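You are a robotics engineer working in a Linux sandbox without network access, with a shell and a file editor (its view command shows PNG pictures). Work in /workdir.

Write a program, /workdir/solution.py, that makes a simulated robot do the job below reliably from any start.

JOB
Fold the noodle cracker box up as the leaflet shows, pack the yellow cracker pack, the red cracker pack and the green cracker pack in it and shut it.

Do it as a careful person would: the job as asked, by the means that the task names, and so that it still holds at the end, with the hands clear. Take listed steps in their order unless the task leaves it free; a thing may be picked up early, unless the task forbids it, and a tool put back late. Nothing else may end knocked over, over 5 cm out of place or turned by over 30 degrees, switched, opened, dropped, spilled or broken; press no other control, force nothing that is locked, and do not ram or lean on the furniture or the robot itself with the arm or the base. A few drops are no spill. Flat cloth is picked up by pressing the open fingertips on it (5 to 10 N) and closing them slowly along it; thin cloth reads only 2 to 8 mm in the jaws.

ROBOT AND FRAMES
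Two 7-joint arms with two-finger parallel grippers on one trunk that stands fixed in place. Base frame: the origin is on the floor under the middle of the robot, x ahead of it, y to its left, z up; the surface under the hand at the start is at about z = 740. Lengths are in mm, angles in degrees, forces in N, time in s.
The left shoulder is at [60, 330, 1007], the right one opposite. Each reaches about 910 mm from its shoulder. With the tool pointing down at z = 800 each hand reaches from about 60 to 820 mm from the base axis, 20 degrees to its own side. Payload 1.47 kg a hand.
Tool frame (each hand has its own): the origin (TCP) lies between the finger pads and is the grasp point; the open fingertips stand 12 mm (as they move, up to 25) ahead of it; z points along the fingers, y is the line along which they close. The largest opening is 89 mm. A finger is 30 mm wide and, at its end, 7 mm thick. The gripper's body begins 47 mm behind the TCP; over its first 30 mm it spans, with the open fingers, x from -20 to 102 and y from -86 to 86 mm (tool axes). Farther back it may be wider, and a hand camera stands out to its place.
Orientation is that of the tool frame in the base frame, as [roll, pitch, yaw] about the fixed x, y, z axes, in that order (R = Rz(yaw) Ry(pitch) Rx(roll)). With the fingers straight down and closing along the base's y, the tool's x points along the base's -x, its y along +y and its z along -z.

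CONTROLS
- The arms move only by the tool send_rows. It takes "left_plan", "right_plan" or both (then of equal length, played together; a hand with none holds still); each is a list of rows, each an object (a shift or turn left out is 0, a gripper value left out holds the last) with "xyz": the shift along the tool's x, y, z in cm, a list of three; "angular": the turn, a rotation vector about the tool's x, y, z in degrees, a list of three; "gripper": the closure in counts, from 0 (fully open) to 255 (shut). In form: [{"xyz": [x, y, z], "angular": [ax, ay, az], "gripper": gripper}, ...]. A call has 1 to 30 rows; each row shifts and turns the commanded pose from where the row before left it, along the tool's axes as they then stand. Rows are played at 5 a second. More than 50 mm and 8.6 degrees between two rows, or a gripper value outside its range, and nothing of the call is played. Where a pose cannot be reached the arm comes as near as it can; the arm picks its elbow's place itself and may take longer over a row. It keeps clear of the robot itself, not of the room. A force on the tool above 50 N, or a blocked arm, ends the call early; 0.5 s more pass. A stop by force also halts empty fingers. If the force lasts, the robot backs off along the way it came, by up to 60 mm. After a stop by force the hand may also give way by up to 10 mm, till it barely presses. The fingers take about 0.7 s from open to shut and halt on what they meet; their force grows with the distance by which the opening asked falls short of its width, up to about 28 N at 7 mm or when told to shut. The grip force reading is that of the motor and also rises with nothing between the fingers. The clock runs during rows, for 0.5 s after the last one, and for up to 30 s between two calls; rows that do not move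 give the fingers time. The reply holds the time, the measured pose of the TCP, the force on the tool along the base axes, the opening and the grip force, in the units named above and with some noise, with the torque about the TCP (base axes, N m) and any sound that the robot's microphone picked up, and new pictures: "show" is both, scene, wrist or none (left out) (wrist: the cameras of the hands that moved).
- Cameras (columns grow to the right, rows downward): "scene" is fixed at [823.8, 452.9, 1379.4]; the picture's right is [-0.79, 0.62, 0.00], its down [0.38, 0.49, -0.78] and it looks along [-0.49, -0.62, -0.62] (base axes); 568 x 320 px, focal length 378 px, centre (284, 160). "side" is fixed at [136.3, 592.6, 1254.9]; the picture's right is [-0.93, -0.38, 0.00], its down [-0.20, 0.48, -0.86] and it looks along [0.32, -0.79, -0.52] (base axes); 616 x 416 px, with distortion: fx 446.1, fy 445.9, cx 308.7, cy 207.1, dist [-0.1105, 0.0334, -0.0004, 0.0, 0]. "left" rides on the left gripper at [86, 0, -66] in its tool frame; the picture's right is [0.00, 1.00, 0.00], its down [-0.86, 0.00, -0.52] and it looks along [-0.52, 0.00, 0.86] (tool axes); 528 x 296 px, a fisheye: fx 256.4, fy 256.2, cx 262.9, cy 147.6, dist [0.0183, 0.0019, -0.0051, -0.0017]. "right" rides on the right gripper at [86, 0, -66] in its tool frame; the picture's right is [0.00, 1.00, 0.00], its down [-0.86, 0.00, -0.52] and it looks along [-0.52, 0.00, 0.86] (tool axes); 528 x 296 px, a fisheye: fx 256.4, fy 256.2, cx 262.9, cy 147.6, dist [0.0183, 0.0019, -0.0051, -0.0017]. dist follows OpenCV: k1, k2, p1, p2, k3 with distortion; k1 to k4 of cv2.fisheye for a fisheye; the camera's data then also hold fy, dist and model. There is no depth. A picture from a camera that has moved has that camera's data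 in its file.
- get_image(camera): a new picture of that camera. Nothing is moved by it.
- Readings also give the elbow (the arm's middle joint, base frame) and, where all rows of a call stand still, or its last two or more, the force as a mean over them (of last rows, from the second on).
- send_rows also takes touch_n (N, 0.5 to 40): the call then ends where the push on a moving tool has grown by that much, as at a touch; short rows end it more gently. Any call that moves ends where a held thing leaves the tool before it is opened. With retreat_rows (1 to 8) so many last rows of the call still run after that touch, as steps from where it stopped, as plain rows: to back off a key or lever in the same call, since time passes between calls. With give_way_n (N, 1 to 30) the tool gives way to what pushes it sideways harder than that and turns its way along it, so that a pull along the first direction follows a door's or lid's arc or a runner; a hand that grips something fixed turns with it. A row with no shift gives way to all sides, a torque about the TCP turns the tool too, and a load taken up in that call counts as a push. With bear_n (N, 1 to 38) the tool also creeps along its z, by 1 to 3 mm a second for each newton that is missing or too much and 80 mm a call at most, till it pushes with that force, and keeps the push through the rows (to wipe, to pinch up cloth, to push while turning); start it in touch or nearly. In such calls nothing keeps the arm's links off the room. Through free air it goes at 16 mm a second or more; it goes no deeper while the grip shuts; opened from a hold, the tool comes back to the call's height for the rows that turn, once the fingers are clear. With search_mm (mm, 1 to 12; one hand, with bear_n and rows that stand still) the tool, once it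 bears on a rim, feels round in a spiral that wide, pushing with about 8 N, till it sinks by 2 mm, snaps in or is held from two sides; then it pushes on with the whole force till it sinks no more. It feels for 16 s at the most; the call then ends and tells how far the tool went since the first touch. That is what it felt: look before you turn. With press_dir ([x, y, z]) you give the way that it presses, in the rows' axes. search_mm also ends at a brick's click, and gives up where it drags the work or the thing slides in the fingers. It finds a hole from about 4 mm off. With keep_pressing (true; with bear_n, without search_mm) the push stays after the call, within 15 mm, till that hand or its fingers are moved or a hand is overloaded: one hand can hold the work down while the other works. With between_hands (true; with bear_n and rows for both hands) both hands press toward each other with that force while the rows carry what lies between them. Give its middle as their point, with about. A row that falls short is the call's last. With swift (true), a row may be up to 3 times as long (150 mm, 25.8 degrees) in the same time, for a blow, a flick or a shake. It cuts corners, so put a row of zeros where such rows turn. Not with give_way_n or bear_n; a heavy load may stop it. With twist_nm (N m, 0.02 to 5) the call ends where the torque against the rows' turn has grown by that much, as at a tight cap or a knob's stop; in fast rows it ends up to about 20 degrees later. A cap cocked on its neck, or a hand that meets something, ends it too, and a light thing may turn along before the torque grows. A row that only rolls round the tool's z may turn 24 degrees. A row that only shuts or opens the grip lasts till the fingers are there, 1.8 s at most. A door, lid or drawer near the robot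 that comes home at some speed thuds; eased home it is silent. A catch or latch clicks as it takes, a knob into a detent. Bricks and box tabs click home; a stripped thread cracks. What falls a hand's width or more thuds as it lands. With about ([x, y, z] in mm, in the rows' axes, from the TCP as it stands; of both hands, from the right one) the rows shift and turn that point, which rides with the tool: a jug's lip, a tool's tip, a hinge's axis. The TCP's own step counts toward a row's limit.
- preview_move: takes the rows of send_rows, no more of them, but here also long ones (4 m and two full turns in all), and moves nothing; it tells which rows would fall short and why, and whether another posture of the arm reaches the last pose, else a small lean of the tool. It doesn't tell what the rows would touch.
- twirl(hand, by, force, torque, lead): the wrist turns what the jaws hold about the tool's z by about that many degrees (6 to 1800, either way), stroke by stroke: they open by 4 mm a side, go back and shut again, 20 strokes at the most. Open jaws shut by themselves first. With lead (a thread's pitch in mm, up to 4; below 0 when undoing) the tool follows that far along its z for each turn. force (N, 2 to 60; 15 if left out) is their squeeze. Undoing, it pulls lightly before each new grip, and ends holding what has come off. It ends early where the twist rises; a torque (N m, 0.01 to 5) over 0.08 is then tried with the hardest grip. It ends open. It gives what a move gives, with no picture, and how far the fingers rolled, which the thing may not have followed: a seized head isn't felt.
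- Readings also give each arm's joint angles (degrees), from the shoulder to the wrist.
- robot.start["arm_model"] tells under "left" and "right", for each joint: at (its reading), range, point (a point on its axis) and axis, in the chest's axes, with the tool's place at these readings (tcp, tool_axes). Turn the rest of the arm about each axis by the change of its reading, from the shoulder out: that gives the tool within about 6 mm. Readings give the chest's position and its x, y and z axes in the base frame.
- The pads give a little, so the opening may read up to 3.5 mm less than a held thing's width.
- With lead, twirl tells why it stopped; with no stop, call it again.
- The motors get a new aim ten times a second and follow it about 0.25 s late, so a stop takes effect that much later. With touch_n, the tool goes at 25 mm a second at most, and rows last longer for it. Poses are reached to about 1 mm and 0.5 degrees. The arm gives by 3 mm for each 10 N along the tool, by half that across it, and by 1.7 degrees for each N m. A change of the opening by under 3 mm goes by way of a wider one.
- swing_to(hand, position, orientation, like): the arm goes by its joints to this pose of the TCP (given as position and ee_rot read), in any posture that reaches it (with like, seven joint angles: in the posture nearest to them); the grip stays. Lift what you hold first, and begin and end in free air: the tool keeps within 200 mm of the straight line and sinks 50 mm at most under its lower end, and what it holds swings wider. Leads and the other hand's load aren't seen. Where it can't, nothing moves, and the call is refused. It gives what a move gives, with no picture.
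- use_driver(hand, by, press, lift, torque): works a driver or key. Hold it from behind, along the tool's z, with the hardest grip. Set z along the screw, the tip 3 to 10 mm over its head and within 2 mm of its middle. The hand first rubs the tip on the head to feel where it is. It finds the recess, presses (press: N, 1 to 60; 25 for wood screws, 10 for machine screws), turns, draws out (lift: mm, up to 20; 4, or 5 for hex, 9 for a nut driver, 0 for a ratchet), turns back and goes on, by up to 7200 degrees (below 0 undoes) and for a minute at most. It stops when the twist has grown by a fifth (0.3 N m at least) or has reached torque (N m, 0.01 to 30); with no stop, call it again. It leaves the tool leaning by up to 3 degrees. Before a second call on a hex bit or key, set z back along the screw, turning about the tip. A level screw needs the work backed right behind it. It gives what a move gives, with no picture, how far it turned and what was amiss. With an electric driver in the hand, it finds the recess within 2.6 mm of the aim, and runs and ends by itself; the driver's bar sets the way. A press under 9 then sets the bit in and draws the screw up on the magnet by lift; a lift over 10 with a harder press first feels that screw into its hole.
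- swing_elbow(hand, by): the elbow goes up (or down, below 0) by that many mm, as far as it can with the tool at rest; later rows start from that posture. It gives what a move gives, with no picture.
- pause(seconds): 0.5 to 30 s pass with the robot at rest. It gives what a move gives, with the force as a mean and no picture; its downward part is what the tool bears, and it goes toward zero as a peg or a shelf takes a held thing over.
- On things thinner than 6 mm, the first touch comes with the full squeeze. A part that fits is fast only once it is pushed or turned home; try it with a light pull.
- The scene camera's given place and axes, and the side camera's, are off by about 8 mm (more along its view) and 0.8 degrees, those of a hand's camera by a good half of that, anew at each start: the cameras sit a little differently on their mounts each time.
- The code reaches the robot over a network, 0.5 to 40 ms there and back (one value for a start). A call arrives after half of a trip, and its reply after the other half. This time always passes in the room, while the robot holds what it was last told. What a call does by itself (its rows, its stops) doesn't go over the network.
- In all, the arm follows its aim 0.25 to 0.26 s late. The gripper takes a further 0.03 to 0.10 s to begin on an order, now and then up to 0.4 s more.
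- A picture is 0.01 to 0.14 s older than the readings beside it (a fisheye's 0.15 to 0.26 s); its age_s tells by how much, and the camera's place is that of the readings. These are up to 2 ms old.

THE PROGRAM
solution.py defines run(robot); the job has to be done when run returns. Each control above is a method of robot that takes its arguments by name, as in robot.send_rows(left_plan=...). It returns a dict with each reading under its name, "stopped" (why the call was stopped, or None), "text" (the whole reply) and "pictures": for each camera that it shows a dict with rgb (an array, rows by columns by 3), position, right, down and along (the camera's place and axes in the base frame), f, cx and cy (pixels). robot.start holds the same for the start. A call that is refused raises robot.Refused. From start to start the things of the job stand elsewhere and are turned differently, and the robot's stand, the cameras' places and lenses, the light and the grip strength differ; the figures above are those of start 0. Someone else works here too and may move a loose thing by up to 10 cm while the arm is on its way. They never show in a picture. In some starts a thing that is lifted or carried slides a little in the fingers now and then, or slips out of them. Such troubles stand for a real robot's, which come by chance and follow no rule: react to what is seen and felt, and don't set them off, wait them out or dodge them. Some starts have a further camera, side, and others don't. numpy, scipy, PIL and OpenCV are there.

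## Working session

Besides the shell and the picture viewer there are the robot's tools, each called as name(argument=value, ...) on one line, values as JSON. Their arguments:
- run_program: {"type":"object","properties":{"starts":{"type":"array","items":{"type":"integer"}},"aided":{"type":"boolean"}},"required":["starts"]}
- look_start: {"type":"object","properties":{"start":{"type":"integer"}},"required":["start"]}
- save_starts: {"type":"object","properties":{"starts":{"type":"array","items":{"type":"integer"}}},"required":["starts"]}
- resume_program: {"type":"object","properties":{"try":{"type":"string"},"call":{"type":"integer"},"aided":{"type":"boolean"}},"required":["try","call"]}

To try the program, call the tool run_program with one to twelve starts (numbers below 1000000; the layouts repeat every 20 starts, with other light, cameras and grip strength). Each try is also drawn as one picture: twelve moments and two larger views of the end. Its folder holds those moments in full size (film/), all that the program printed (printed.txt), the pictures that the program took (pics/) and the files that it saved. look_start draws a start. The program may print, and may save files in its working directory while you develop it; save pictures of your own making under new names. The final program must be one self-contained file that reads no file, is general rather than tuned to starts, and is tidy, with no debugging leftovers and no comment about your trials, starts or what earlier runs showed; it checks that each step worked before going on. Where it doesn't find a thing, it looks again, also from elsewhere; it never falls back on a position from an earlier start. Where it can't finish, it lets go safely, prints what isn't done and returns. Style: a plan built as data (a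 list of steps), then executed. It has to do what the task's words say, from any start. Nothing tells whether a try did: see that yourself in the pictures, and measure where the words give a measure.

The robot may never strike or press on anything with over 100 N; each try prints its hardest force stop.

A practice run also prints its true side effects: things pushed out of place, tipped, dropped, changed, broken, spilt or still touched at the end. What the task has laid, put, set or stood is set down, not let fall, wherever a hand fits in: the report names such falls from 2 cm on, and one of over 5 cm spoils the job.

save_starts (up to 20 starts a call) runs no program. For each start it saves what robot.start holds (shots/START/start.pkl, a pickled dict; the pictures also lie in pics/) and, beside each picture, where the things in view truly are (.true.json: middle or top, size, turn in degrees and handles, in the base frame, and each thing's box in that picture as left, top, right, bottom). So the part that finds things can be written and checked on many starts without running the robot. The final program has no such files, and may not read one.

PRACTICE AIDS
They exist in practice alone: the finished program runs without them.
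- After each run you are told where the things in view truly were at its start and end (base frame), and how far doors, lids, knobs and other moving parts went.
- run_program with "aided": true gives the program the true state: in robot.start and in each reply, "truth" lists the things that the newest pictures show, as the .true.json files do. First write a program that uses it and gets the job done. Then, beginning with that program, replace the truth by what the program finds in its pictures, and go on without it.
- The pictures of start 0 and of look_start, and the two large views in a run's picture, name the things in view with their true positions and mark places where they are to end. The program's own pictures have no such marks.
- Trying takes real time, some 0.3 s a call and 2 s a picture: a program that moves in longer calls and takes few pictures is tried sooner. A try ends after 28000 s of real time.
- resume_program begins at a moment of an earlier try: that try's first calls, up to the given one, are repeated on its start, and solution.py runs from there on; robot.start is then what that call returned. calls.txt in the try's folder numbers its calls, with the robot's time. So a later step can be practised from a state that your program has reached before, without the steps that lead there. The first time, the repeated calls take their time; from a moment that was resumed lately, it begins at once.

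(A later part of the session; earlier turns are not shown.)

run_program(starts=[1,18,8,13,2,16], aided=true)

```text
start 1: the program ran to its end; ended at 57 s after 36 calls; force stops 0; side effects: gift box is still touched; picture: runs/047_start1/film.png
truly, at the start (base frame, mm): noodle cracker box middle [388.0, -211.0, 741.0], turned -177.0 degrees; yellow cracker pack middle [407.0, 53.0, 750.0], turned 23.0 degrees; noodle cracker box inside top [388.0, -213.0, 743.0], turned -177.0 degrees; red cracker pack middle [385.0, 191.0, 750.0], turned -15.0 degrees; green cracker pack middle [566.0, 61.0, 750.0], turned -132.0 degrees; bamboo slat middle [405.0, 292.0, 756.0], turned 0.0 degrees; dowel cap middle [550.0, 330.0, 749.0], turned 90.0 degrees; bamboo slat middle [405.0, 346.0, 756.0], turned 0.0 degrees; dowel cap middle [605.0, 330.0, 749.0], turned 90.0 degrees; dowel cap middle [550.0, 385.0, 749.0], turned 90.0 degrees; bamboo slat middle [405.0, 400.0, 756.0], turned 0.0 degrees; dowel cap middle [605.0, 385.0, 749.0], turned 90.0 degrees; bamboo slat middle [405.0, 454.0, 756.0], turned 0.0 degrees; noodle cracker box front wall middle [382.0, -101.0, 741.0], turned to -0.0 degrees (shut 90.0, open 0.0); noodle cracker box left side middle [513.0, -205.0, 741.0], turned to 0.0 degrees (shut 90.0, open 0.0); noodle cracker box wall top middle [380.0, -73.0, 741.0], turned to -0.0 degrees (shut 90.0, open 0.0)
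truly, at the end (base frame, mm): noodle cracker box middle [389.0, -213.0, 741.0], turned -177.0 degrees; yellow cracker pack middle [407.0, 53.0, 750.0], turned 23.0 degrees; noodle cracker box inside top [389.0, -214.0, 743.0], turned -177.0 degrees; red cracker pack middle [385.0, 191.0, 750.0], turned -15.0 degrees; green cracker pack middle [566.0, 61.0, 750.0], turned -132.0 degrees; noodle cracker box front wall middle [383.0, -102.0, 741.0], turned to 0.0 degrees (shut 90.0, open 0.0); noodle cracker box left front ear middle [508.0, -94.0, 741.0], turned to 0.0 degrees (shut 90.0, open 0.0); noodle cracker box wall top middle [382.0, -75.0, 742.0], turned to -0.0 degrees (shut 90.0, open 0.0); noodle cracker box left side middle [514.0, -207.0, 741.0], turned to 0.0 degrees (shut 90.0, open 0.0); noodle cracker box inner wall middle [381.0, -48.0, 742.0], turned to -0.0 degrees (shut 90.0, open 0.0); noodle cracker box right side middle [263.0, -219.0, 742.0], turned to 0.0 degrees (shut 90.0, open 0.0); noodle cracker box right front ear middle [258.0, -107.0, 741.0], turned to 0.0 degrees (shut 90.0, open 0.0); noodle cracker box back wall middle [394.0, -323.0, 742.0], turned to -0.0 degrees (shut 90.0, open 0.0); noodle cracker box left back ear middle [519.0, -317.0, 742.0], turned to -0.0 degrees (shut 90.0, open 0.0); noodle cracker box right back ear middle [269.0, -329.0, 742.0], turned to -0.0 degrees (shut 90.0, open 0.0); noodle cracker box right lid wing middle [284.0, -438.0, 742.0], turned to -0.0 degrees (shut 90.0, open 0.0)
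truly, parts that move: noodle cracker box front wall turns from 90 (shut) to 0 (open) degrees: -0 at the start, -0 to -0 on the way, 0 at the end; noodle cracker box left side turns from 90 (shut) to 0 (open) degrees: 0 at the start, 0 to 0 on the way, 0 at the end; noodle cracker box wall top turns from 90 (shut) to 0 (open) degrees: -0 at the start, -0 to -0 on the way, -0 at the end; noodle cracker box left front ear turns from 90 (shut) to 0 (open) degrees: -0 at the start, -0 to -0 on the way, 0 at the end; noodle cracker box inner wall turns from 90 (shut) to 0 (open) degrees: -0 at the start, -0 to -0 on the way, -0 at the end; noodle cracker box back wall turns from 90 (shut) to 0 (open) degrees: -0 at the start, -0 to -0 on the way, -0 at the end; noodle cracker box left back ear turns from 90 (shut) to 0 (open) degrees: 0 at the start, 0 to 0 on the way, -0 at the end; noodle cracker box right side turns from 90 (shut) to 0 (open) degrees: 0 at the start, 0 to 0 on the way, 0 at the end

start 18: the program ran to its end; ended at 79 s after 49 calls; force stops 0; side effects: gift box is still touched; picture: runs/047_start18/film.png
truly, at the start (base frame, mm): noodle cracker box middle [442.0, -292.0, 741.0], turned 148.0 degrees; yellow cracker pack middle [344.0, 33.0, 750.0], turned 25.0 degrees; noodle cracker box inside top [441.0, -293.0, 743.0], turned 148.0 degrees; red cracker pack middle [386.0, 220.0, 750.0], turned 4.0 degrees; green cracker pack middle [566.0, -1.0, 750.0], turned -86.0 degrees; noodle cracker box left back ear middle [490.0, -451.0, 741.0], turned to 0.0 degrees (shut 90.0, open 0.0); noodle cracker box back wall middle [383.0, -386.0, 741.0], turned to -0.0 degrees (shut 90.0, open 0.0); noodle cracker box left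 side middle [549.0, -358.0, 741.0], turned to 0.0 degrees (shut 90.0, open 0.0); noodle cracker box left lid wing middle [425.0, -539.0, 741.0], turned to 0.0 degrees (shut 90.0, open 0.0); noodle cracker box lid middle [328.0, -476.0, 741.0], turned to -0.0 degrees (shut 90.0, open 0.0); noodle cracker box left front ear middle [608.0, -262.0, 741.0], turned to -0.0 degrees (shut 90.0, open 0.0); noodle cracker box front wall middle [500.0, -197.0, 741.0], turned to -0.0 degrees (shut 90.0, open 0.0); noodle cracker box right back ear middle [277.0, -319.0, 741.0], turned to 0.0 degrees (shut 90.0, open 0.0); noodle cracker box right side middle [335.0, -226.0, 741.0], turned to 0.0 degrees (shut 90.0, open 0.0); noodle cracker box wall top middle [514.0, -174.0, 741.0], turned to -0.0 degrees (shut 90.0, open 0.0); noodle cracker box right lid wing middle [228.0, -417.0, 741.0], turned to 0.0 degrees (shut 90.0, open 0.0)
truly, at the end (base frame, mm): noodle cracker box middle [387.0, -241.0, 741.0], turned -175.0 degrees; yellow cracker pack middle [344.0, 33.0, 750.0], turned 25.0 degrees; noodle cracker box inside top [387.0, -243.0, 743.0], turned -175.0 degrees; red cracker pack middle [386.0, 220.0, 750.0], turned 4.0 degrees; green cracker pack middle [566.0, -1.0, 750.0], turned -86.0 degrees; noodle cracker box front wall middle [378.0, -131.0, 742.0], turned to 0.1 degrees (shut 90.0, open 0.0); noodle cracker box left front ear middle [502.0, -119.0, 741.0], turned to 0.0 degrees (shut 90.0, open 0.0); noodle cracker box wall top middle [375.0, -103.0, 742.0], turned to 0.0 degrees (shut 90.0, open 0.0); noodle cracker box left side middle [512.0, -231.0, 741.0], turned to 0.0 degrees (shut 90.0, open 0.0); noodle cracker box inner wall middle [373.0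, -76.0, 742.0], turned to 0.0 degrees (shut 90.0, open 0.0); noodle cracker box right side middle [261.0, -251.0, 742.0], turned to 0.0 degrees (shut 90.0, open 0.0); noodle cracker box right front ear middle [252.0, -139.0, 742.0], turned to 0.0 degrees (shut 90.0, open 0.0); noodle cracker box back wall middle [396.0, -351.0, 742.0], turned to -0.0 degrees (shut 90.0, open 0.0); noodle cracker box left back ear middle [521.0, -340.0, 742.0], turned to 0.0 degrees (shut 90.0, open 0.0); noodle cracker box right back ear middle [271.0, -361.0, 742.0], turned to 0.0 degrees (shut 90.0, open 0.0); noodle cracker box right lid wing middle [290.0, -469.0, 742.0], turned to 0.0 degrees (shut 90.0, open 0.0)
truly, parts that move: noodle cracker box left back ear turns from 90 (shut) to 0 (open) degrees: 0 at the start, 0 to 0 on the way, 0 at the end; noodle cracker box back wall turns from 90 (shut) to 0 (open) degrees: -0 at the start, -0 to -0 on the way, -0 at the end; noodle cracker box left side turns from 90 (shut) to 0 (open) degrees: 0 at the start, 0 to 0 on the way, 0 at the end; noodle cracker box left lid wing turns from 90 (shut) to 0 (open) degrees: 0 at the start, 0 to 0 on the way, -0 at the end; noodle cracker box lid turns from 90 (shut) to 0 (open) degrees: -0 at the start, -0 to -0 on the way, -0 at the end; noodle cracker box left front ear turns from 90 (shut) to 0 (open) degrees: -0 at the start, -0 to -0 on the way, 0 at the end; noodle cracker box front wall turns from 90 (shut) to 0 (open) degrees: -0 at the start, -0 to 0.1 on the way, 0.1 at the end; noodle cracker box right back ear turns from 90 (shut) to 0 (open) degrees: 0 at the start, 0 to 0 on the way, 0 at the end

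start 8: the program ran to its end; ended at 79 s after 49 calls; force stops 0; side effects: gift box is still touched; picture: runs/047_start8/film.png
truly, at the start (base frame, mm): noodle cracker box middle [500.0, -138.0, 741.0], turned -176.0 degrees; yellow cracker pack middle [308.0, 95.0, 750.0], turned -164.0 degrees; noodle cracker box inside top [500.0, -140.0, 743.0], turned -176.0 degrees; red cracker pack middle [255.0, 237.0, 750.0], turned -78.0 degrees; green cracker pack middle [452.0, 246.0, 750.0], turned -174.0 degrees; dowel cap middle [500.0, 380.0, 749.0], turned 90.0 degrees; noodle cracker box right side middle [374.0, -148.0, 741.0], turned to 0.0 degrees (shut 90.0, open 0.0); dowel cap middle [555.0, 380.0, 749.0], turned 90.0 degrees; dowel cap middle [500.0, 435.0, 749.0], turned 90.0 degrees; dowel cap middle [555.0, 435.0, 749.0], turned 90.0 degrees; noodle cracker box front wall middle [491.0, -28.0, 741.0], turned to -0.0 degrees (shut 90.0, open 0.0); noodle cracker box right front ear middle [366.0, -36.0, 741.0], turned to -0.0 degrees (shut 90.0, open 0.0); bamboo slat middle [355.0, 342.0, 756.0], turned 0.0 degrees; noodle cracker box back wall middle [508.0, -249.0, 741.0], turned to -0.0 degrees (shut 90.0, open 0.0); noodle cracker box right back ear middle [383.0, -258.0, 741.0], turned to 0.0 degrees (shut 90.0, open 0.0); bamboo slat middle [355.0, 396.0, 756.0], turned 0.0 degrees
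truly, at the end (base frame, mm): noodle cracker box middle [392.0, -164.0, 741.0], turned -175.0 degrees; yellow cracker pack middle [308.0, 95.0, 750.0], turned -164.0 degrees; noodle cracker box inside top [392.0, -166.0, 743.0], turned -175.0 degrees; red cracker pack middle [255.0, 237.0, 750.0], turned -78.0 degrees; green cracker pack middle [452.0, 246.0, 750.0], turned -174.0 degrees; noodle cracker box front wall middle [383.0, -54.0, 742.0], turned to 0.1 degrees (shut 90.0, open 0.0); noodle cracker box left front ear middle [508.0, -42.0, 742.0], turned to 0.0 degrees (shut 90.0, open 0.0); noodle cracker box wall top middle [380.0, -26.0, 742.0], turned to 0.0 degrees (shut 90.0, open 0.0); noodle cracker box left side middle [517.0, -154.0, 742.0], turned to 0.1 degrees (shut 90.0, open 0.0); noodle cracker box inner wall middle [378.0, 0.0, 742.0], turned to 0.0 degrees (shut 90.0, open 0.0); noodle cracker box right side middle [267.0, -174.0, 742.0], turned to 0.0 degrees (shut 90.0, open 0.0); noodle cracker box right front ear middle [258.0, -62.0, 742.0], turned to 0.0 degrees (shut 90.0, open 0.0); noodle cracker box back wall middle [401.0, -274.0, 742.0], turned to -0.0 degrees (shut 90.0, open 0.0); noodle cracker box left back ear middle [526.0, -264.0, 742.0], turned to 0.3 degrees (shut 90.0, open 0.0); noodle cracker box right back ear middle [276.0, -284.0, 742.0], turned to 0.0 degrees (shut 90.0, open 0.0); noodle cracker box right lid wing middle [295.0, -392.0, 742.0], turned to 0.0 degrees (shut 90.0, open 0.0)
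truly, parts that move: noodle cracker box right side turns from 90 (shut) to 0 (open) degrees: 0 at the start, 0 to 0 on the way, 0 at the end; noodle cracker box front wall turns from 90 (shut) to 0 (open) degrees: -0 at the start, -0 to 0.1 on the way, 0.1 at the end; noodle cracker box right front ear turns from 90 (shut) to 0 (open) degrees: -0 at the start, -0 to -0 on the way, 0 at the end; noodle cracker box back wall turns from 90 (shut) to 0 (open) degrees: -0 at the start, -0 to -0 on the way, -0 at the end; noodle cracker box right back ear turns from 90 (shut) to 0 (open) degrees: 0 at the start, 0 to 0 on the way, 0 at the end; noodle cracker box wall top turns from 90 (shut) to 0 (open) degrees: -0 at the start, -0 to -0 on the way, 0 at the end; noodle cracker box inner wall turns from 90 (shut) to 0 (open) degrees: -0 at the start, -0 to -0 on the way, 0 at the end; noodle cracker box left side turns from 90 (shut) to 0 (open) degrees: 0 at the start, 0 to 0.1 on the way, 0.1 at the end

start 13: the program ran to its end; ended at 48 s after 35 calls; force stops 0; side effects: none; picture: runs/047_start13/film.png
truly, at the start (base frame, mm): noodle cracker box middle [404.0, -216.0, 741.0], turned -158.0 degrees; yellow cracker pack middle [351.0, 81.0, 750.0], turned 90.0 degrees; noodle cracker box inside top [404.0, -217.0, 743.0], turned -158.0 degrees; red cracker pack middle [474.0, 85.0, 750.0], turned -102.0 degrees; green cracker pack middle [282.0, 88.0, 750.0], turned -91.0 degrees; noodle cracker box back wall middle [446.0, -318.0, 741.0], turned to -0.0 degrees (shut 90.0, open 0.0); noodle cracker box front wall middle [362.0, -113.0, 741.0], turned to -0.0 degrees (shut 90.0, open 0.0); noodle cracker box left side middle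 [520.0, -168.0, 741.0], turned to 0.0 degrees (shut 90.0, open 0.0); noodle cracker box right side middle [288.0, -264.0, 741.0], turned to 0.0 degrees (shut 90.0, open 0.0); noodle cracker box wall top middle [351.0, -88.0, 741.0], turned to -0.0 degrees (shut 90.0, open 0.0); noodle cracker box left back ear middle [562.0, -270.0, 741.0], turned to 0.0 degrees (shut 90.0, open 0.0); noodle cracker box left front ear middle [477.0, -64.0, 741.0], turned to -0.0 degrees (shut 90.0, open 0.0); noodle cracker box inner wall middle [341.0, -63.0, 741.0], turned to -0.0 degrees (shut 90.0, open 0.0); noodle cracker box right back ear middle [330.0, -366.0, 741.0], turned to 0.0 degrees (shut 90.0, open 0.0); noodle cracker box right front ear middle [245.0, -160.0, 741.0], turned to -0.0 degrees (shut 90.0, open 0.0); bamboo slat middle [405.0, 192.0, 756.0], turned 0.0 degrees
truly, at the end (base frame, mm): noodle cracker box middle [404.0, -216.0, 741.0], turned -158.0 degrees; yellow cracker pack middle [351.0, 81.0, 750.0], turned 90.0 degrees; noodle cracker box inside top [404.0, -217.0, 743.0], turned -158.0 degrees; red cracker pack middle [474.0, 85.0, 750.0], turned -102.0 degrees; green cracker pack middle [282.0, 88.0, 750.0], turned -91.0 degrees; noodle cracker box right front ear middle [245.0, -160.0, 741.0], turned to -0.0 degrees (shut 90.0, open 0.0); noodle cracker box left back ear middle [562.0, -270.0, 741.0], turned to 0.0 degrees (shut 90.0, open 0.0); noodle cracker box left lid wing middle [594.0, -374.0, 741.0], turned to 0.0 degrees (shut 90.0, open 0.0); box leaflet middle [761.0, -373.0, 873.0], turned -78.0 degrees; noodle cracker box inner wall middle [341.0, -63.0, 741.0], turned to -0.0 degrees (shut 90.0, open 0.0); noodle cracker box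 wall top middle [351.0, -88.0, 741.0], turned to -0.0 degrees (shut 90.0, open 0.0); noodle cracker box front wall middle [362.0, -113.0, 741.0], turned to -0.0 degrees (shut 90.0, open 0.0); noodle cracker box lid middle [486.0, -416.0, 741.0], turned to 0.0 degrees (shut 90.0, open 0.0); noodle cracker box back wall middle [446.0, -318.0, 741.0], turned to -0.0 degrees (shut 90.0, open 0.0); noodle cracker box right side middle [288.0, -264.0, 741.0], turned to 0.0 degrees (shut 90.0, open 0.0); noodle cracker box left side middle [520.0, -168.0, 741.0], turned to 0.0 degrees (shut 90.0, open 0.0)
truly, parts that move: noodle cracker box back wall turns from 90 (shut) to 0 (open) degrees: -0 at the start, -0 to -0 on the way, -0 at the end; noodle cracker box front wall turns from 90 (shut) to 0 (open) degrees: -0 at the start, -0 to -0 on the way, -0 at the end; noodle cracker box left side turns from 90 (shut) to 0 (open) degrees: 0 at the start, 0 to 0 on the way, 0 at the end; noodle cracker box right side turns from 90 (shut) to 0 (open) degrees: 0 at the start, 0 to 0 on the way, 0 at the end; noodle cracker box wall top turns from 90 (shut) to 0 (open) degrees: -0 at the start, -0 to -0 on the way, -0 at the end; noodle cracker box left back ear turns from 90 (shut) to 0 (open) degrees: 0 at the start, 0 to 0 on the way, 0 at the end; noodle cracker box left front ear turns from 90 (shut) to 0 (open) degrees: -0 at the start, -0 to -0 on the way, -0 at the end; noodle cracker box inner wall turns from 90 (shut) to 0 (open) degrees: -0 at the start, -0 to -0 on the way, -0 at the end

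start 2: the program ran to its end; ended at 73 s after 49 calls; force stops 0; side effects: gift box is still touched; picture: runs/047_start2/film.png
truly, at the start (base frame, mm): noodle cracker box middle [431.0, -72.0, 741.0], turned -174.0 degrees; yellow cracker pack middle [332.0, 180.0, 750.0], turned -6.0 degrees; noodle cracker box inside top [431.0, -73.0, 743.0], turned -174.0 degrees; red cracker pack middle [356.0, 298.0, 750.0], turned -158.0 degrees; green cracker pack middle [537.0, 257.0, 750.0], turned 62.0 degrees; noodle cracker box back wall middle [443.0, -182.0, 741.0], turned to -0.0 degrees (shut 90.0, open 0.0); noodle cracker box left side middle [556.0, -58.0, 741.0], turned to 0.0 degrees (shut 90.0, open 0.0); noodle cracker box left back ear middle [567.0, -168.0, 741.0], turned to 0.0 degrees (shut 90.0, open 0.0); noodle cracker box right side middle [306.0, -85.0, 741.0], turned to 0.0 degrees (shut 90.0, open 0.0); noodle cracker box right back ear middle [318.0, -195.0, 741.0], turned to 0.0 degrees (shut 90.0, open 0.0); noodle cracker box front wall middle [419.0, 38.0, 741.0], turned to -0.0 degrees (shut 90.0, open 0.0); bamboo slat middle [405.0, 392.0, 756.0], turned 0.0 degrees; noodle cracker box lid middle [454.0, -287.0, 741.0], turned to 0.0 degrees (shut 90.0, open 0.0); bamboo slat middle [405.0, 446.0, 756.0], turned 0.0 degrees; noodle cracker box wall top middle [416.0, 66.0, 741.0], turned to -0.0 degrees (shut 90.0, open 0.0); box leaflet middle [712.0, -77.0, 873.0], turned -93.0 degrees
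truly, at the end (base frame, mm): noodle cracker box middle [390.0, -131.0, 741.0], turned -175.0 degrees; yellow cracker pack middle [332.0, 180.0, 750.0], turned -6.0 degrees; noodle cracker box inside top [390.0, -133.0, 743.0], turned -175.0 degrees; red cracker pack middle [356.0, 298.0, 750.0], turned -158.0 degrees; green cracker pack middle [537.0, 257.0, 750.0], turned 62.0 degrees; noodle cracker box front wall middle [381.0, -21.0, 741.0], turned to 0.0 degrees (shut 90.0, open 0.0); noodle cracker box left front ear middle [506.0, -9.0, 741.0], turned to 0.0 degrees (shut 90.0, open 0.0); noodle cracker box wall top middle [379.0, 7.0, 742.0], turned to 0.0 degrees (shut 90.0, open 0.0); noodle cracker box left side middle [515.0, -121.0, 741.0], turned to 0.0 degrees (shut 90.0, open 0.0); noodle cracker box inner wall middle [377.0, 33.0, 742.0], turned to 0.0 degrees (shut 90.0, open 0.0); noodle cracker box right side middle [265.0, -142.0, 742.0], turned to 0.0 degrees (shut 90.0, open 0.0); noodle cracker box right front ear middle [256.0, -30.0, 742.0], turned to 0.2 degrees (shut 90.0, open 0.0); noodle cracker box back wall middle [399.0, -242.0, 742.0], turned to -0.0 degrees (shut 90.0, open 0.0); noodle cracker box left back ear middle [524.0, -231.0, 742.0], turned to 0.2 degrees (shut 90.0, open 0.0); noodle cracker box right back ear middle [274.0, -251.0, 742.0], turned to 0.0 degrees (shut 90.0, open 0.0); box leaflet middle [712.0, -77.0, 873.0], turned -93.0 degrees
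truly, parts that move: noodle cracker box back wall turns from 90 (shut) to 0 (open) degrees: -0 at the start, -0 to -0 on the way, -0 at the end; noodle cracker box left side turns from 90 (shut) to 0 (open) degrees: 0 at the start, 0 to 0 on the way, 0 at the end; noodle cracker box left back ear turns from 90 (shut) to 0 (open) degrees: 0 at the start, 0 to 0.2 on the way, 0.2 at the end; noodle cracker box right side turns from 90 (shut) to 0 (open) degrees: 0 at the start, 0 to 0 on the way, 0 at the end; noodle cracker box right back ear turns from 90 (shut) to 0 (open) degrees: 0 at the start, 0 to 0 on the way, 0 at the end; noodle cracker box front wall turns from 90 (shut) to 0 (open) degrees: -0 at the start, -0 to -0 on the way, 0 at the end; noodle cracker box lid turns from 90 (shut) to 0 (open) degrees: 0 at the start, 0 to 0 on the way, 0 at the end; noodle cracker box wall top turns from 90 (shut) to 0 (open) degrees: -0 at the start, -0 to -0 on the way, 0 at the end

start 16: the program ran to its end; ended at 86 s after 55 calls; force stops 0; side effects: gift box is still touched; picture: runs/047_start16/film.png
truly, at the start (base frame, mm): noodle cracker box middle [454.0, -158.0, 741.0], turned -159.0 degrees; yellow cracker pack middle [389.0, 67.0, 750.0], turned -162.0 degrees; noodle cracker box inside top [455.0, -160.0, 743.0], turned -159.0 degrees; red cracker pack middle [371.0, 185.0, 750.0], turned 14.0 degrees; green cracker pack middle [663.0, 72.0, 750.0], turned -121.0 degrees; box leaflet middle [764.0, -267.0, 873.0], turned -81.0 degrees; noodle cracker box lid middle [531.0, -361.0, 741.0], turned to 0.0 degrees (shut 90.0, open 0.0); noodle cracker box left lid wing middle [640.0, -323.0, 741.0], turned to 0.0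 degrees (shut 90.0, open 0.0); noodle cracker box back wall middle [493.0, -262.0, 741.0], turned to -0.0 degrees (shut 90.0, open 0.0); noodle cracker box left back ear middle [611.0, -218.0, 741.0], turned to 0.0 degrees (shut 90.0, open 0.0); noodle cracker box lid flap middle [566.0, -456.0, 741.0], turned to 0.0 degrees (shut 90.0, open 0.0); noodle cracker box right lid wing middle [423.0, -405.0, 741.0], turned to 0.0 degrees (shut 90.0, open 0.0); noodle cracker box right back ear middle [376.0, -306.0, 741.0], turned to 0.0 degrees (shut 90.0, open 0.0); noodle cracker box left side middle [572.0, -114.0, 741.0], turned to 0.0 degrees (shut 90.0, open 0.0); bamboo slat middle [405.0, 292.0, 756.0], turned 0.0 degrees; bamboo slat middle [405.0, 346.0, 756.0], turned 0.0 degrees
truly, at the end (base frame, mm): noodle cracker box middle [394.0, -202.0, 741.0], turned -176.0 degrees; yellow cracker pack middle [389.0, 67.0, 750.0], turned -162.0 degrees; noodle cracker box inside top [394.0, -204.0, 743.0], turned -176.0 degrees; red cracker pack middle [371.0, 185.0, 750.0], turned 14.0 degrees; green cracker pack middle [663.0, 72.0, 750.0], turned -121.0 degrees; noodle cracker box front wall middle [386.0, -92.0, 741.0], turned to 0.0 degrees (shut 90.0, open 0.0); noodle cracker box left front ear middle [511.0, -81.0, 742.0], turned to 0.0 degrees (shut 90.0, open 0.0); noodle cracker box wall top middle [384.0, -64.0, 742.0], turned to 0.0 degrees (shut 90.0, open 0.0); noodle cracker box left side middle [519.0, -193.0, 742.0], turned to 0.1 degrees (shut 90.0, open 0.0); noodle cracker box inner wall middle [382.0, -38.0, 742.0], turned to 0.0 degrees (shut 90.0, open 0.0); noodle cracker box right side middle [269.0, -211.0, 742.0], turned to 0.2 degrees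 (shut 90.0, open 0.0); noodle cracker box right front ear middle [261.0, -99.0, 742.0], turned to 0.0 degrees (shut 90.0, open 0.0); noodle cracker box back wall middle [402.0, -313.0, 742.0], turned to -0.0 degrees (shut 90.0, open 0.0); noodle cracker box left back ear middle [527.0, -303.0, 742.0], turned to 0.2 degrees (shut 90.0, open 0.0); noodle cracker box right back ear middle [277.0, -321.0, 742.0], turned to 0.0 degrees (shut 90.0, open 0.0); noodle cracker box right lid wing middle [295.0, -430.0, 742.0], turned to 0.0 degrees (shut 90.0, open 0.0)
truly, parts that move: noodle cracker box lid turns from 90 (shut) to 0 (open) degrees: 0 at the start, 0 to 0 on the way, 0 at the end; noodle cracker box left lid wing turns from 90 (shut) to 0 (open) degrees: 0 at the start, 0 to 0 on the way, -0 at the end; noodle cracker box back wall turns from 90 (shut) to 0 (open) degrees: -0 at the start, -0 to -0 on the way, -0 at the end; noodle cracker box left back ear turns from 90 (shut) to 0 (open) degrees: 0 at the start, 0 to 0.2 on the way, 0.2 at the end; noodle cracker box lid flap turns from 90 (shut) to 0 (open) degrees: 0 at the start, 0 to 0 on the way, 0 at the end; noodle cracker box right lid wing turns from 90 (shut) to 0 (open) degrees: 0 at the start, 0 to 0 on the way, 0 at the end; noodle cracker box right back ear turns from 90 (shut) to 0 (open) degrees: 0 at the start, 0 to 0 on the way, 0 at the end; noodle cracker box left side turns from 90 (shut) to 0 (open) degrees: 0 at the start, 0 to 0.1 on the way, 0.1 at the end
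```

```bash
cd /workdir; for s in 1 13 8; do echo == $s; grep -E '^##|^!!|^  V|STOP|REACH|Error|File' runs/047_start$s/log.txt | cut -c1-200 | head -30; done; grep -n slide_blank runs/047_start8/log.txt | cut -c1-150
```

```text
== 1
## 0 find the blank and the packs call 0 t 0 frame [  0.   0. 740.] 0.0 box[ 388. -211.]3 
  V0 find yellow at[404.7  53.2   0. ] err[-2.   1.1  0. ]-0.0 tilt0
  V0 find red at[382.2 191.1   0. ] err[-2.7 -0.6  0. ]0.3 tilt0
  V0 find green at[566.4  61.8   0. ] err[-0.9 -0.2  0. ]-0.4 tilt0
  V1 r share 0.97 n246 0.1s doubt[4.4 4.7 0.5] err[ 0.6 -1.6]-0.0
## 1 slide the blank to where both hands reach it call 8 t 8 frame [ 388.7 -212.6  740. ] 3.0 box[-0.6  1.6]0 
## 2 calibrate the hand cameras call 8 t 8 frame [ 388.7 -212.6  740. ] 3.0 box[-0.6  1.6]0 
## 3 fold up the near side call 27 t 43 frame [ 386.8 -210.3  740. ] 3.5 box[ 1.2 -0.8]-1 
!! CRASH Traceback (most recent call last):
  File "solution.py", line 1584, in run
  File "solution.py", line 1467, in run
  File "solution.py", line 1579, in attempt
  File "solution.py", line 1458, in attempt
  File "solution.py", line 1097, in fold_panel
  File "solution.py", line 958, in hold_down
  File "solution.py", line 897, in look
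  File "solution.py", line 888, in find_box
  File "solution.py", line 1537, in measure_box
TypeError: can't multiply sequence by non-int of type 'numpy.bool'
## end 57  box[ 2.1 -2.8]-1  {'yellow': (array([ 36.3, 261.6,   0. ]), 0), 'red': (array([ 22.8, 400.6,   0. ]), 0), 'green': (array([195.5, 259.8,   0. ]), 0)} mounts {'left': array([-0.8,  0.5,  1.2
== 13
## 0 find the blank and the packs call 0 t 0 frame [  0.   0. 740.] 0.0 box[ 404. -216.]22 
  V0 find yellow at[346.7  85.2   0. ] err[4.2 4.3 0. ]0.2 tilt0
  V0 find red at[465.7  88.8   0. ] err[-2.  -8.9  0. ]-0.0 tilt0
  V0 find green at[278.5  92.5   0. ] err[-4.5 -3.6  0. ]-0.2 tilt0
  V1 r share 0.95 n255 0.1s doubt[4.3 4.6 0.5] err[-7.2  3.1]0.2
## 1 slide the blank to where both hands reach it call 8 t 7 frame [ 396.2 -215.8  740. ] 22.2 box[ 7.2 -3.2]-0 
!! Could not slide the blank to where both hands reach it: the fingertips do not find the table.
  V2 l share 0.94 n213 0.1s doubt[4.3 4.1 0.5] err[-1.2  0.3]0.1
!! Could not slide the blank to where both hands reach it: the fingertips do not find the table.
!! Not done: slide the blank to where both hands reach it; calibrate the hand cameras; fold up the near side; fold up the far side; turn in the far front ear; turn in the near front ear; crease the in
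## end 48  box[ 1.2 -0.3]-0  {'yellow': (array([ 63.7, 294.9,   0. ]), 0), 'red': (array([179.2, 252.4,   0. ]), 0), 'green': (array([  2.4, 327.3,   0. ]), 0)} mounts {'left': None, 'right': None}
== 8
## 0 find the blank and the packs call 0 t 0 frame [  0.   0. 740.] 0.0 box[ 500. -138.]4 
  V0 find yellow at[303.5  90.6   0. ] err[5.6 3.  0. ]-0.9 tilt0
  V0 find red at[254.1 230.    0. ] err[ 6.7 -2.3  0. ]-0.2 tilt0
  V0 find green at[449.1 238.2   0. ] err[3.7 7.4 0. ]-0.8 tilt0
  V1 r share 0.98 n213 0.1s doubt[4.3 5.2 0.5] err[ 3.9 -2. ]0.7
## 1 slide the blank to where both hands reach it call 8 t 12 frame [ 504.  -139.8  740. ] 4.7 box[-3.8  2.1]-1 
  V2 r share 0.97 n143 0.1s doubt[4.6 4.2 0.5] err[-2.5 -4.2]-0.1
## 2 calibrate the hand cameras call 21 t 35 frame [ 388.9 -167.4  739.8] 4.9 box[2.5 4.2]0 
## 3 fold up the near side call 40 t 64 frame [ 392.  -163.   739.8] 4.7 box[-1.  0.]0 
!! CRASH Traceback (most recent call last):
  File "solution.py", line 1584, in run
  File "solution.py", line 1467, in run
  File "solution.py", line 1579, in attempt
  File "solution.py", line 1458, in attempt
  File "solution.py", line 1097, in fold_panel
  File "solution.py", line 958, in hold_down
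  File "solution.py", line 897, in look
  File "solution.py", line 888, in find_box
  File "solution.py", line 1537, in measure_box
TypeError: can't multiply sequence by non-int of type 'numpy.bool'
## end 79  box[-0.1 -1. ]0  {'yellow': (array([-62.5, 264. ,   0.2]), 0), 'red': (array([-103.7,  409.9,    0.2]), 0), 'green': (array([ 93.4, 402.6,   0.2]), 0)} mounts {'left': array([ 3. ,  2.9, -4
13:  9   18 slide_blank:1011 L[-120.7  159.7  104.5] F[0.  0.4 0.7] w0 R[ 146.4 -163.3  103.4] F[-0.5  0.3 -0.8] w0 box[-3.8  2.1]-1 
14: 10   20 slide_blank:1012 L[-120.4  159.8    9. ] F[0.2 0.7 0.4] w0 R[ 146.2 -162.9    7.4] F[-0.3 -0.6 -1.3] w0 box[-3.8  2.1]-1 
15: 11   21 slide_blank:1015 L[-122.9  159.4    3.4] F[0.3 0.8 0.1] w0 R[ 146.7 -163.5    3. ] F[ 0.7 -0.8 -0.4] w0 box[-3.8  2.1]-1 
16: 12   22 slide_blank:1015 L[-122.9  159.2    1.4] F[-0.4  0.6 -0.3] w0 R[ 146.9 -163.5    2.1] F[0.8 0.1 0.3] w0 box[-3.8  2.1]-1 
17: 13   22 slide_blank:1015 L[-122.9  159.2   -0.3] F[-0.3  0.7  0.4] w0 R[ 146.8 -163.6   -0.1] F[-0.4  0.2 -0.8] w0 box[-3.8  2.1]-1 
18: 14   23 slide_blank:1015 L[-123.   159.1   -0.4] F[-0.3  1.5  5.1] w0 R[ 147.  -163.6   -0.2] F[-2.5  0.3  3.8] w0 box[-3.8  2.1]-1 
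19: 15   25 slide_blank:1024 L[-114.   150.5   -0.2] F[-6.3  6.6  9. ] w0 R[ 124.7 -155.    -0. ] F[ 1.9 -3.3  3.1] w0 box[-2.  -0.1]-1 
20: 16   29 slide_blank:1032 L[-111.1  149.    -0.4] F[1.4 3.6 7.8] w0 R[ 127.1 -154.3   -0. ] F[ 3.7 -2.8  3.4] w0 box[ 1.9 -0.7]0 
21: 17   31 slide_blank:1033 L[-117.1  153.7   -0.1] F[-0.2 -0.4  0.7] w0 R[ 135.3 -156.9   -0.1] F[-0.8  0.7 -0.1] w0 box[ 5.9 -1.1]0 
22: 18   32 slide_blank:1034 L[-116.   154.5   97.6] F[ 0.6  0.9 -0.3] w0 R[ 136.6 -157.4   98.3] F[-0.4  0.5 -1.1] w0 box[ 5.9 -1.1]0 
23: 19   33 slide_blank:1037 L[ -0.4 130.1 149.5] F[-0.4  0.   0.1] w0 box[ 5.9 -1.1]0 
```

```bash
cd /workdir; for s in 13 18 2 16; do echo == $s; grep -E 'slide_blank|^## [23]|^!! C|  V.*share' runs/047_start$s/log.txt | cut -c1-150 | head -22; done; grep -h '## end' runs/047_start*/log.txt | sed 's/.*mounts//'; grep -h "## 3" runs/047_start*/log.txt
```

```text
== 13
  V1 r share 0.95 n255 0.1s doubt[4.3 4.6 0.5] err[-7.2  3.1]0.2
  9   14 slide_blank:1011 L[-123.4  160.   101.5] F[-0.7 -1.   0.1] w0 R[ 147.1 -164.   101. ] F[ 0.1 -0.1  0.4] w0 box[ 7.2 -3.2]-0 
 10   15 slide_blank:1012 L[-123.   159.7    6.2] F[0.1 0.2 0.2] w0 R[ 148.5 -163.1    7.2] F[-0.5  0.2 -0.6] w0 box[ 7.2 -3.2]-0 
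 11   16 slide_blank:1015 L[-123.6  159.5    3.5] F[ 0.2  0.1 -0.5] w0 R[ 145.9 -165.1    3.6] F[-0.1  0.  -0.1] w0 box[ 7.2 -3.2]-0 
 12   17 slide_blank:1015 L[-122.6  160.1    1.1] F[-0.5  0.7 -0.8] w0 R[ 146.2 -164.9    0.9] F[-0.5 -0.5  0.2] w0 box[ 7.2 -3.2]-0 
 13   18 slide_blank:1015 L[-122.8  159.8   -1.1] F[-0.2 -0.6  0.1] w0 R[ 145.1 -164.6   -0.1] F[ 0.7  0.3 -0.2] w0 box[ 7.2 -3.2]-0 
 14   19 slide_blank:1015 L[-122.5  159.8   -3.1] F[ 0.3 -0.2  0.2] w0 R[ 145.3 -164.7   -0.2] F[-1.7  0.7  4.1] w0 box[ 7.2 -3.2]-0 
 15   20 slide_blank:1015 L[-122.6  159.9   -3.8] F[ 0.1 -0.2  1. ] w0 R[ 145.3 -164.7   -0.2] F[-1.4 -0.2  4.3] w0 box[ 7.2 -3.2]-0 
 16   20 slide_blank:1015 L[-122.8  160.2   -5.1] F[ 0.6 -0.3 -0.1] w0 R[ 145.3 -164.7   -0.2] F[-1.5  0.9  4.1] w0 box[ 7.2 -3.2]-0 
 17   21 slide_blank:1015 L[-122.3  159.2   -7.4] F[ 0.2  0.7 -0.7] w0 R[ 145.3 -164.7   -0.2] F[-1.7  0.7  3.4] w0 box[ 7.2 -3.2]-0 
 18   22 slide_blank:1015 L[-122.6  159.3   -9.6] F[ 0.4 -0.6  1. ] w0 R[ 145.3 -164.7   -0.2] F[-1.5  0.8  4.1] w0 box[ 7.2 -3.2]-0 
!! Could not slide the blank to where both hands reach it: the fingertips do not find the table.
  V2 l share 0.94 n213 0.1s doubt[4.3 4.1 0.5] err[-1.2  0.3]0.1
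 24   38 slide_blank:1011 L[-122.9  161.1  102. ] F[ 0.7 -0.1  1. ] w0 R[ 147.2 -164.3  104.6] F[-0.7  0.2  0. ] w0 box[ 1.2 -0.3]-0 
 25   39 slide_blank:1012 L[-121.2  160.1    8.7] F[ 0.9 -0.6  0.4] w0 R[ 147.5 -164.9    8.3] F[-0.2 -0.2 -1. ] w0 box[ 1.2 -0.3]-0 
 26   40 slide_blank:1015 L[-124.1  160.5    2.3] F[ 0.6 -0.8  0. ] w0 R[ 147.2 -163.3    3.4] F[ 0.3 -0.3  0.4] w0 box[ 1.2 -0.3]-0 
 27   41 slide_blank:1015 L[-124.1  160.4    0.2] F[-0.1 -0.4  0.6] w0 R[ 146.6 -162.4    2.3] F[-0.  -0.6 -0.1] w0 box[ 1.2 -0.3]-0 
 28   42 slide_blank:1015 L[-123.8  160.5   -1.7] F[ 0.1  0.4 -0.2] w0 R[ 147.  -163.5    0.1] F[-0.2  0.5 -0.5] w0 box[ 1.2 -0.3]-0 
 29   43 slide_blank:1015 L[-123.3  159.4   -3.1] F[ 0.3 -0.  -0.3] w0 R[ 147.1 -163.5   -0.2] F[-2.   1.1  4.3] w0 box[ 1.2 -0.3]-0 
 30   44 slide_blank:1015 L[-123.8  159.5   -4.4] F[ 0.5 -0.2  0.3] w0 R[ 147.1 -163.5   -0.2] F[-1.2  0.5  4.6] w0 box[ 1.2 -0.3]-0 
 31   44 slide_blank:1015 L[-123.8  159.6   -6.4] F[-0.7  1.2  0.3] w0 R[ 147.1 -163.5   -0.2] F[-1.8  0.5  3.6] w0 box[ 1.2 -0.3]-0 
 32   45 slide_blank:1015 L[-123.8  159.6   -7.5] F[-0.3  0.1  1.1] w0 R[ 147.1 -163.5   -0.2] F[-0.7  0.1  3.3] w0 box[ 1.2 -0.3]-0 
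== 18
  V1 r share 0.99 n225 0.1s doubt[4.5 4.8 0.5] err[-0.7  2.4]0.1
  9   18 slide_blank:1011 L[-122.1  161.3  102.7] F[ 0.2  1.  -0.6] w0 R[ 149.3 -162.8  105.1] F[ 0.4 -0.2  0.3] w0 box[ 0.6 -2.4]-0 
 10   19 slide_blank:1012 L[-121.5  160.3    7.2] F[ 0.2 -1.3  0.2] w0 R[ 148.  -163.4    8.4] F[1.  0.1 0. ] w0 box[ 0.6 -2.4]-0 
 11   20 slide_blank:1015 L[-123.4  160.4    3.2] F[-0.   0.2 -0.2] w0 R[ 146.1 -164.7    3.5] F[ 0.5 -0.6 -1. ] w0 box[ 0.6 -2.4]-0 
 12   21 slide_blank:1015 L[-124.1  160.     1. ] F[-0.2  0.3 -0.2] w0 R[ 146.1 -163.7    1.4] F[ 0.7 -0.2 -0.3] w0 box[ 0.6 -2.4]-0 
 13   22 slide_blank:1015 L[-123.2  160.1   -0.2] F[0.3 0.3 1.4] w0 R[ 145.8 -163.6   -0.2] F[ 0.4 -1.   1.3] w0 box[ 0.6 -2.4]-0 
 14   23 slide_blank:1015 L[-123.2  160.1   -0.3] F[-1.6 -0.3  5. ] w0 R[ 145.8 -163.6   -0.2] F[ 0.3 -0.1  2.8] w0 box[ 0.6 -2.4]-0 
 15   25 slide_blank:1024 L[-113.6  150.8   -0.2] F[-3.7  3.   6.4] w0 R[ 125.6 -153.9   -0.1] F[ 4.2 -3.6  4.4] w0 box[-0.1  0.7]-0 
 16   29 slide_blank:1032 L[-112.   150.    -0.3] F[2.7 2.5 7.8] w0 R[ 124.  -156.1   -0. ] F[-0.3 -5.7  6.4] w0 box[-0.1 -1. ]-1 
 17   30 slide_blank:1033 L[-118.6  156.    -0. ] F[-0.  -0.1  1.6] w0 R[ 133.1 -157.1   -0.2] F[0.3 1.3 2. ] w0 box[ 1.  -0.1]0 
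 18   32 slide_blank:1034 L[-116.4  156.6   98.2] F[-0.3 -1.   0.7] w0 R[ 133.9 -156.4   98. ] F[-0.8  0.1 -0.2] w0 box[ 1.  -0.1]0 
 19   33 slide_blank:1037 L[ -2.4 129.2 149.2] F[-1.  -0.5 -0.6] w0 box[ 1.  -0.1]0 
  V2 r share 0.98 n146 0.1s doubt[4.6 4.2 0.5] err[ 3.5 -1.2]-0.3
## 2 calibrate the hand cameras call 21 t 35 frame [ 389.6 -240.9  739.8] 4.7 box[-3.5  1.2]0 
## 3 fold up the near side call 40 t 64 frame [ 386.5 -239.6  739.8] 4.6 box[-0.5 -0.3]0 
!! CRASH Traceback (most recent call last):
== 2
  V1 r share 0.98 n237 0.1s doubt[4.4 4.8 0.5] err[-5.4  1.5]-0.0
  9   13 slide_blank:1011 L[-121.6  160.6  101.5] F[0.4 0.6 0.3] w0 R[ 145.2 -164.4  101.9] F[ 0.4  0.5 -1.1] w0 box[ 5.4 -1.5]0 
 10   15 slide_blank:1012 L[-121.   161.4    5.1] F[-0.2 -0.7 -0.4] w0 R[ 146.6 -164.7    7.4] F[ 0.9 -0.9 -0.4] w0 box[ 5.4 -1.5]0 
 11   16 slide_blank:1015 L[-122.1  158.5    4.4] F[1.2 0.2 0.8] w0 R[ 147.1 -164.2    2.6] F[ 0.3 -1.1  0.5] w0 box[ 5.4 -1.5]0 
 12   16 slide_blank:1015 L[-122.9  159.5    3.6] F[ 0.2  0.6 -0.5] w0 R[ 146.7 -163.6    1.8] F[-0.5  0.7  0.2] w0 box[ 5.4 -1.5]0 
 13   17 slide_blank:1015 L[-123.4  159.     1.6] F[ 0.5  1.  -0.5] w0 R[ 146.  -164.     0.2] F[-0.1  0.6  1. ] w0 box[ 5.4 -1.5]0 
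 14   18 slide_blank:1015 L[-123.1  158.4    0.1] F[-1.1  0.1  3.7] w0 R[ 146.1 -164.    -0.3] F[-1.8 -0.3  3.3] w0 box[ 5.4 -1.5]0 
 15   20 slide_blank:1024 L[-114.1  149.5   -0.2] F[-7.2  6.2 10.6] w0 R[ 125.3 -154.3   -0.2] F[ 2.8 -2.4  1.2] w0 box[-0.5  0.2]0 
 16   23 slide_blank:1032 L[-110.5  150.8   -0.1] F[-0.3  8.2  7.1] w0 R[ 125.3 -154.3   -0.2] F[ 5.1 -3.   2.7] w0 box[1.1 0.9]-1 
 17   25 slide_blank:1033 L[-118.   153.     1.1] F[ 1.  -0.4  0.7] w0 R[ 134.3 -158.2   -0.2] F[ 0.2 -0.8 -1.3] w0 box[ 4.9 -1.4]0 
 18   26 slide_blank:1034 L[-117.6  152.3   98.7] F[ 0.2  0.3 -1.3] w0 R[ 133.6 -159.5  100.7] F[ 0.3 -0.6 -0.8] w0 box[ 4.9 -1.4]0 
 19   28 slide_blank:1037 L[ -0.4 130.1 150.1] F[-0.3 -0.1 -0.9] w0 box[ 4.9 -1.4]0 
  V2 r share 0.99 n149 0.1s doubt[4.5 4.2 0.5] err[3.3 5.5]-0.7
## 2 calibrate the hand cameras call 21 t 30 frame [ 392.8 -125.3  740. ] 4.3 box[-3.2 -5.5]1 
## 3 fold up the near side call 40 t 59 frame [ 390.5 -130.7  740. ] 5.1 box[-0.6 -0.2]-0 
!! CRASH Traceback (most recent call last):
== 16
  V4 r share 0.95 n218 0.1s doubt[4.3 4.9 0.5] err[-1.9 -6.5]-0.9
 15   23 slide_blank:1011 L[-123.4  158.3  103.3] F[-0.5 -0.1 -0.2] w0 R[ 146.6 -163.5  101.9] F[-0.1  0.  -1.1] w0 box[1.8 6.5]1 
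 16   25 slide_blank:1012 L[-123.   158.3    7. ] F[ 0.2  0.6 -0.6] w0 R[ 145.9 -163.1    7.2] F[ 0.2 -1.1  0.9] w0 box[1.8 6.5]1 
 17   26 slide_blank:1015 L[-123.   159.9    3.8] F[0.  0.3 0.5] w0 R[ 147.  -164.5    2.7] F[ 0.7  0.7 -0.3] w0 box[1.8 6.5]1 
 18   27 slide_blank:1015 L[-122.9  159.5    2.4] F[ 0.1  0.8 -0.8] w0 R[ 147.6 -164.4    1.4] F[ 0.4 -0.3  0.2] w0 box[1.8 6.5]1 
 19   28 slide_blank:1015 L[-123.   159.5   -0.1] F[0.4 0.1 0.6] w0 R[ 147.4 -164.6   -0.1] F[ 0.4 -0.1  1.3] w0 box[1.8 6.5]1 
 20   28 slide_blank:1015 L[-123.   159.3   -0.2] F[0.5 1.9 5.2] w0 R[ 147.4 -164.6   -0.2] F[-0.5  0.9  3.9] w0 box[1.8 6.5]1 
 21   30 slide_blank:1024 L[-113.4  149.9   -0.1] F[-4.4  6.   7.8] w0 R[ 125.6 -154.7   -0. ] F[ 3.1 -2.2  3.2] w0 box[-0.6 -0. ]-0 
 22   34 slide_blank:1032 L[-110.2  149.6   -0.3] F[1.2 6.3 8.5] w0 R[ 126.4 -154.4   -0.2] F[ 5.6 -3.9  2.2] w0 box[ 2.  -0.5]0 
 23   36 slide_blank:1033 L[-117.5  154.2   -0.4] F[0.7 0.3 1.1] w0 R[ 133.7 -157.6   -0.1] F[-1.1  1.3  1.1] w0 box[ 8.9 -2.1]-1 
 24   38 slide_blank:1034 L[-117.2  153.5   96.9] F[-0.   1.   0.6] w0 R[ 135.3 -157.8   98.8] F[ 0.2 -0.5  0.8] w0 box[ 8.9 -2.1]-1 
 25   40 slide_blank:1037 L[ -0.6 130.5 151.5] F[ 0.5 -0.3 -0.1] w0 box[ 8.9 -2.1]-1 
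  V5 r share 0.98 n142 0.1s doubt[4.6 4.2 0.5] err[-4.2  0.5]-0.2
## 2 calibrate the hand cameras call 27 t 42 frame [ 389.7 -201.8  739.9] 3.8 box[ 4.2 -0.5]0 
## 3 fold up the near side call 46 t 71 frame [ 393.9 -201.4  739.9] 4.0 box[ 0.  -0.6]-0 
!! CRASH Traceback (most recent call last):
 {'left': array([-0.8,  0.5,  1.2,  0.1,  0.1, -0.2]), 'right': array([-0.2,  4.2, -7.8, -0.1,  0.5, -0.3])}
 {'left': None, 'right': None}
 {'left': array([ 1.3,  3.6, 11.8, -0.5, -0.4,  0.4]), 'right': array([ 4.8,  3.1, -3.2, -0.2,  0.6,  0.1])}
 {'left': array([ 1.9,  0.7,  8.2,  0.1, -0.1, -0.1]), 'right': array([-2.9, -0.8, -2.5,  0.5,  0.1,  0.2])}
 {'left': array([ 3.3, -2.8, -2.7,  0.2,  0.4, -0.5]), 'right': array([-2.3,  2.2,  8.4,  0.3,  0.2, -0.5])}
 {'left': array([ 3. ,  2.9, -4.6, -0.2,  0.5, -0.1]), 'right': array([ 3. , -1.1, -5.9, -0.2,  0.2,  0.5])}
## 3 fold up the near side call 27 t 43 frame [ 386.8 -210.3  740. ] 3.5 box[ 1.2 -0.8]-1 
## 3 fold up the near side call 46 t 71 frame [ 393.9 -201.4  739.9] 4.0 box[ 0.  -0.6]-0 
## 3 fold up the near side call 40 t 64 frame [ 386.5 -239.6  739.8] 4.6 box[-0.5 -0.3]0 
## 3 fold up the near side call 40 t 59 frame [ 390.5 -130.7  740. ] 5.1 box[-0.6 -0.2]-0 
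## 3 fold up the near side call 40 t 64 frame [ 392.  -163.   739.8] 4.7 box[-1.  0.]0 
```

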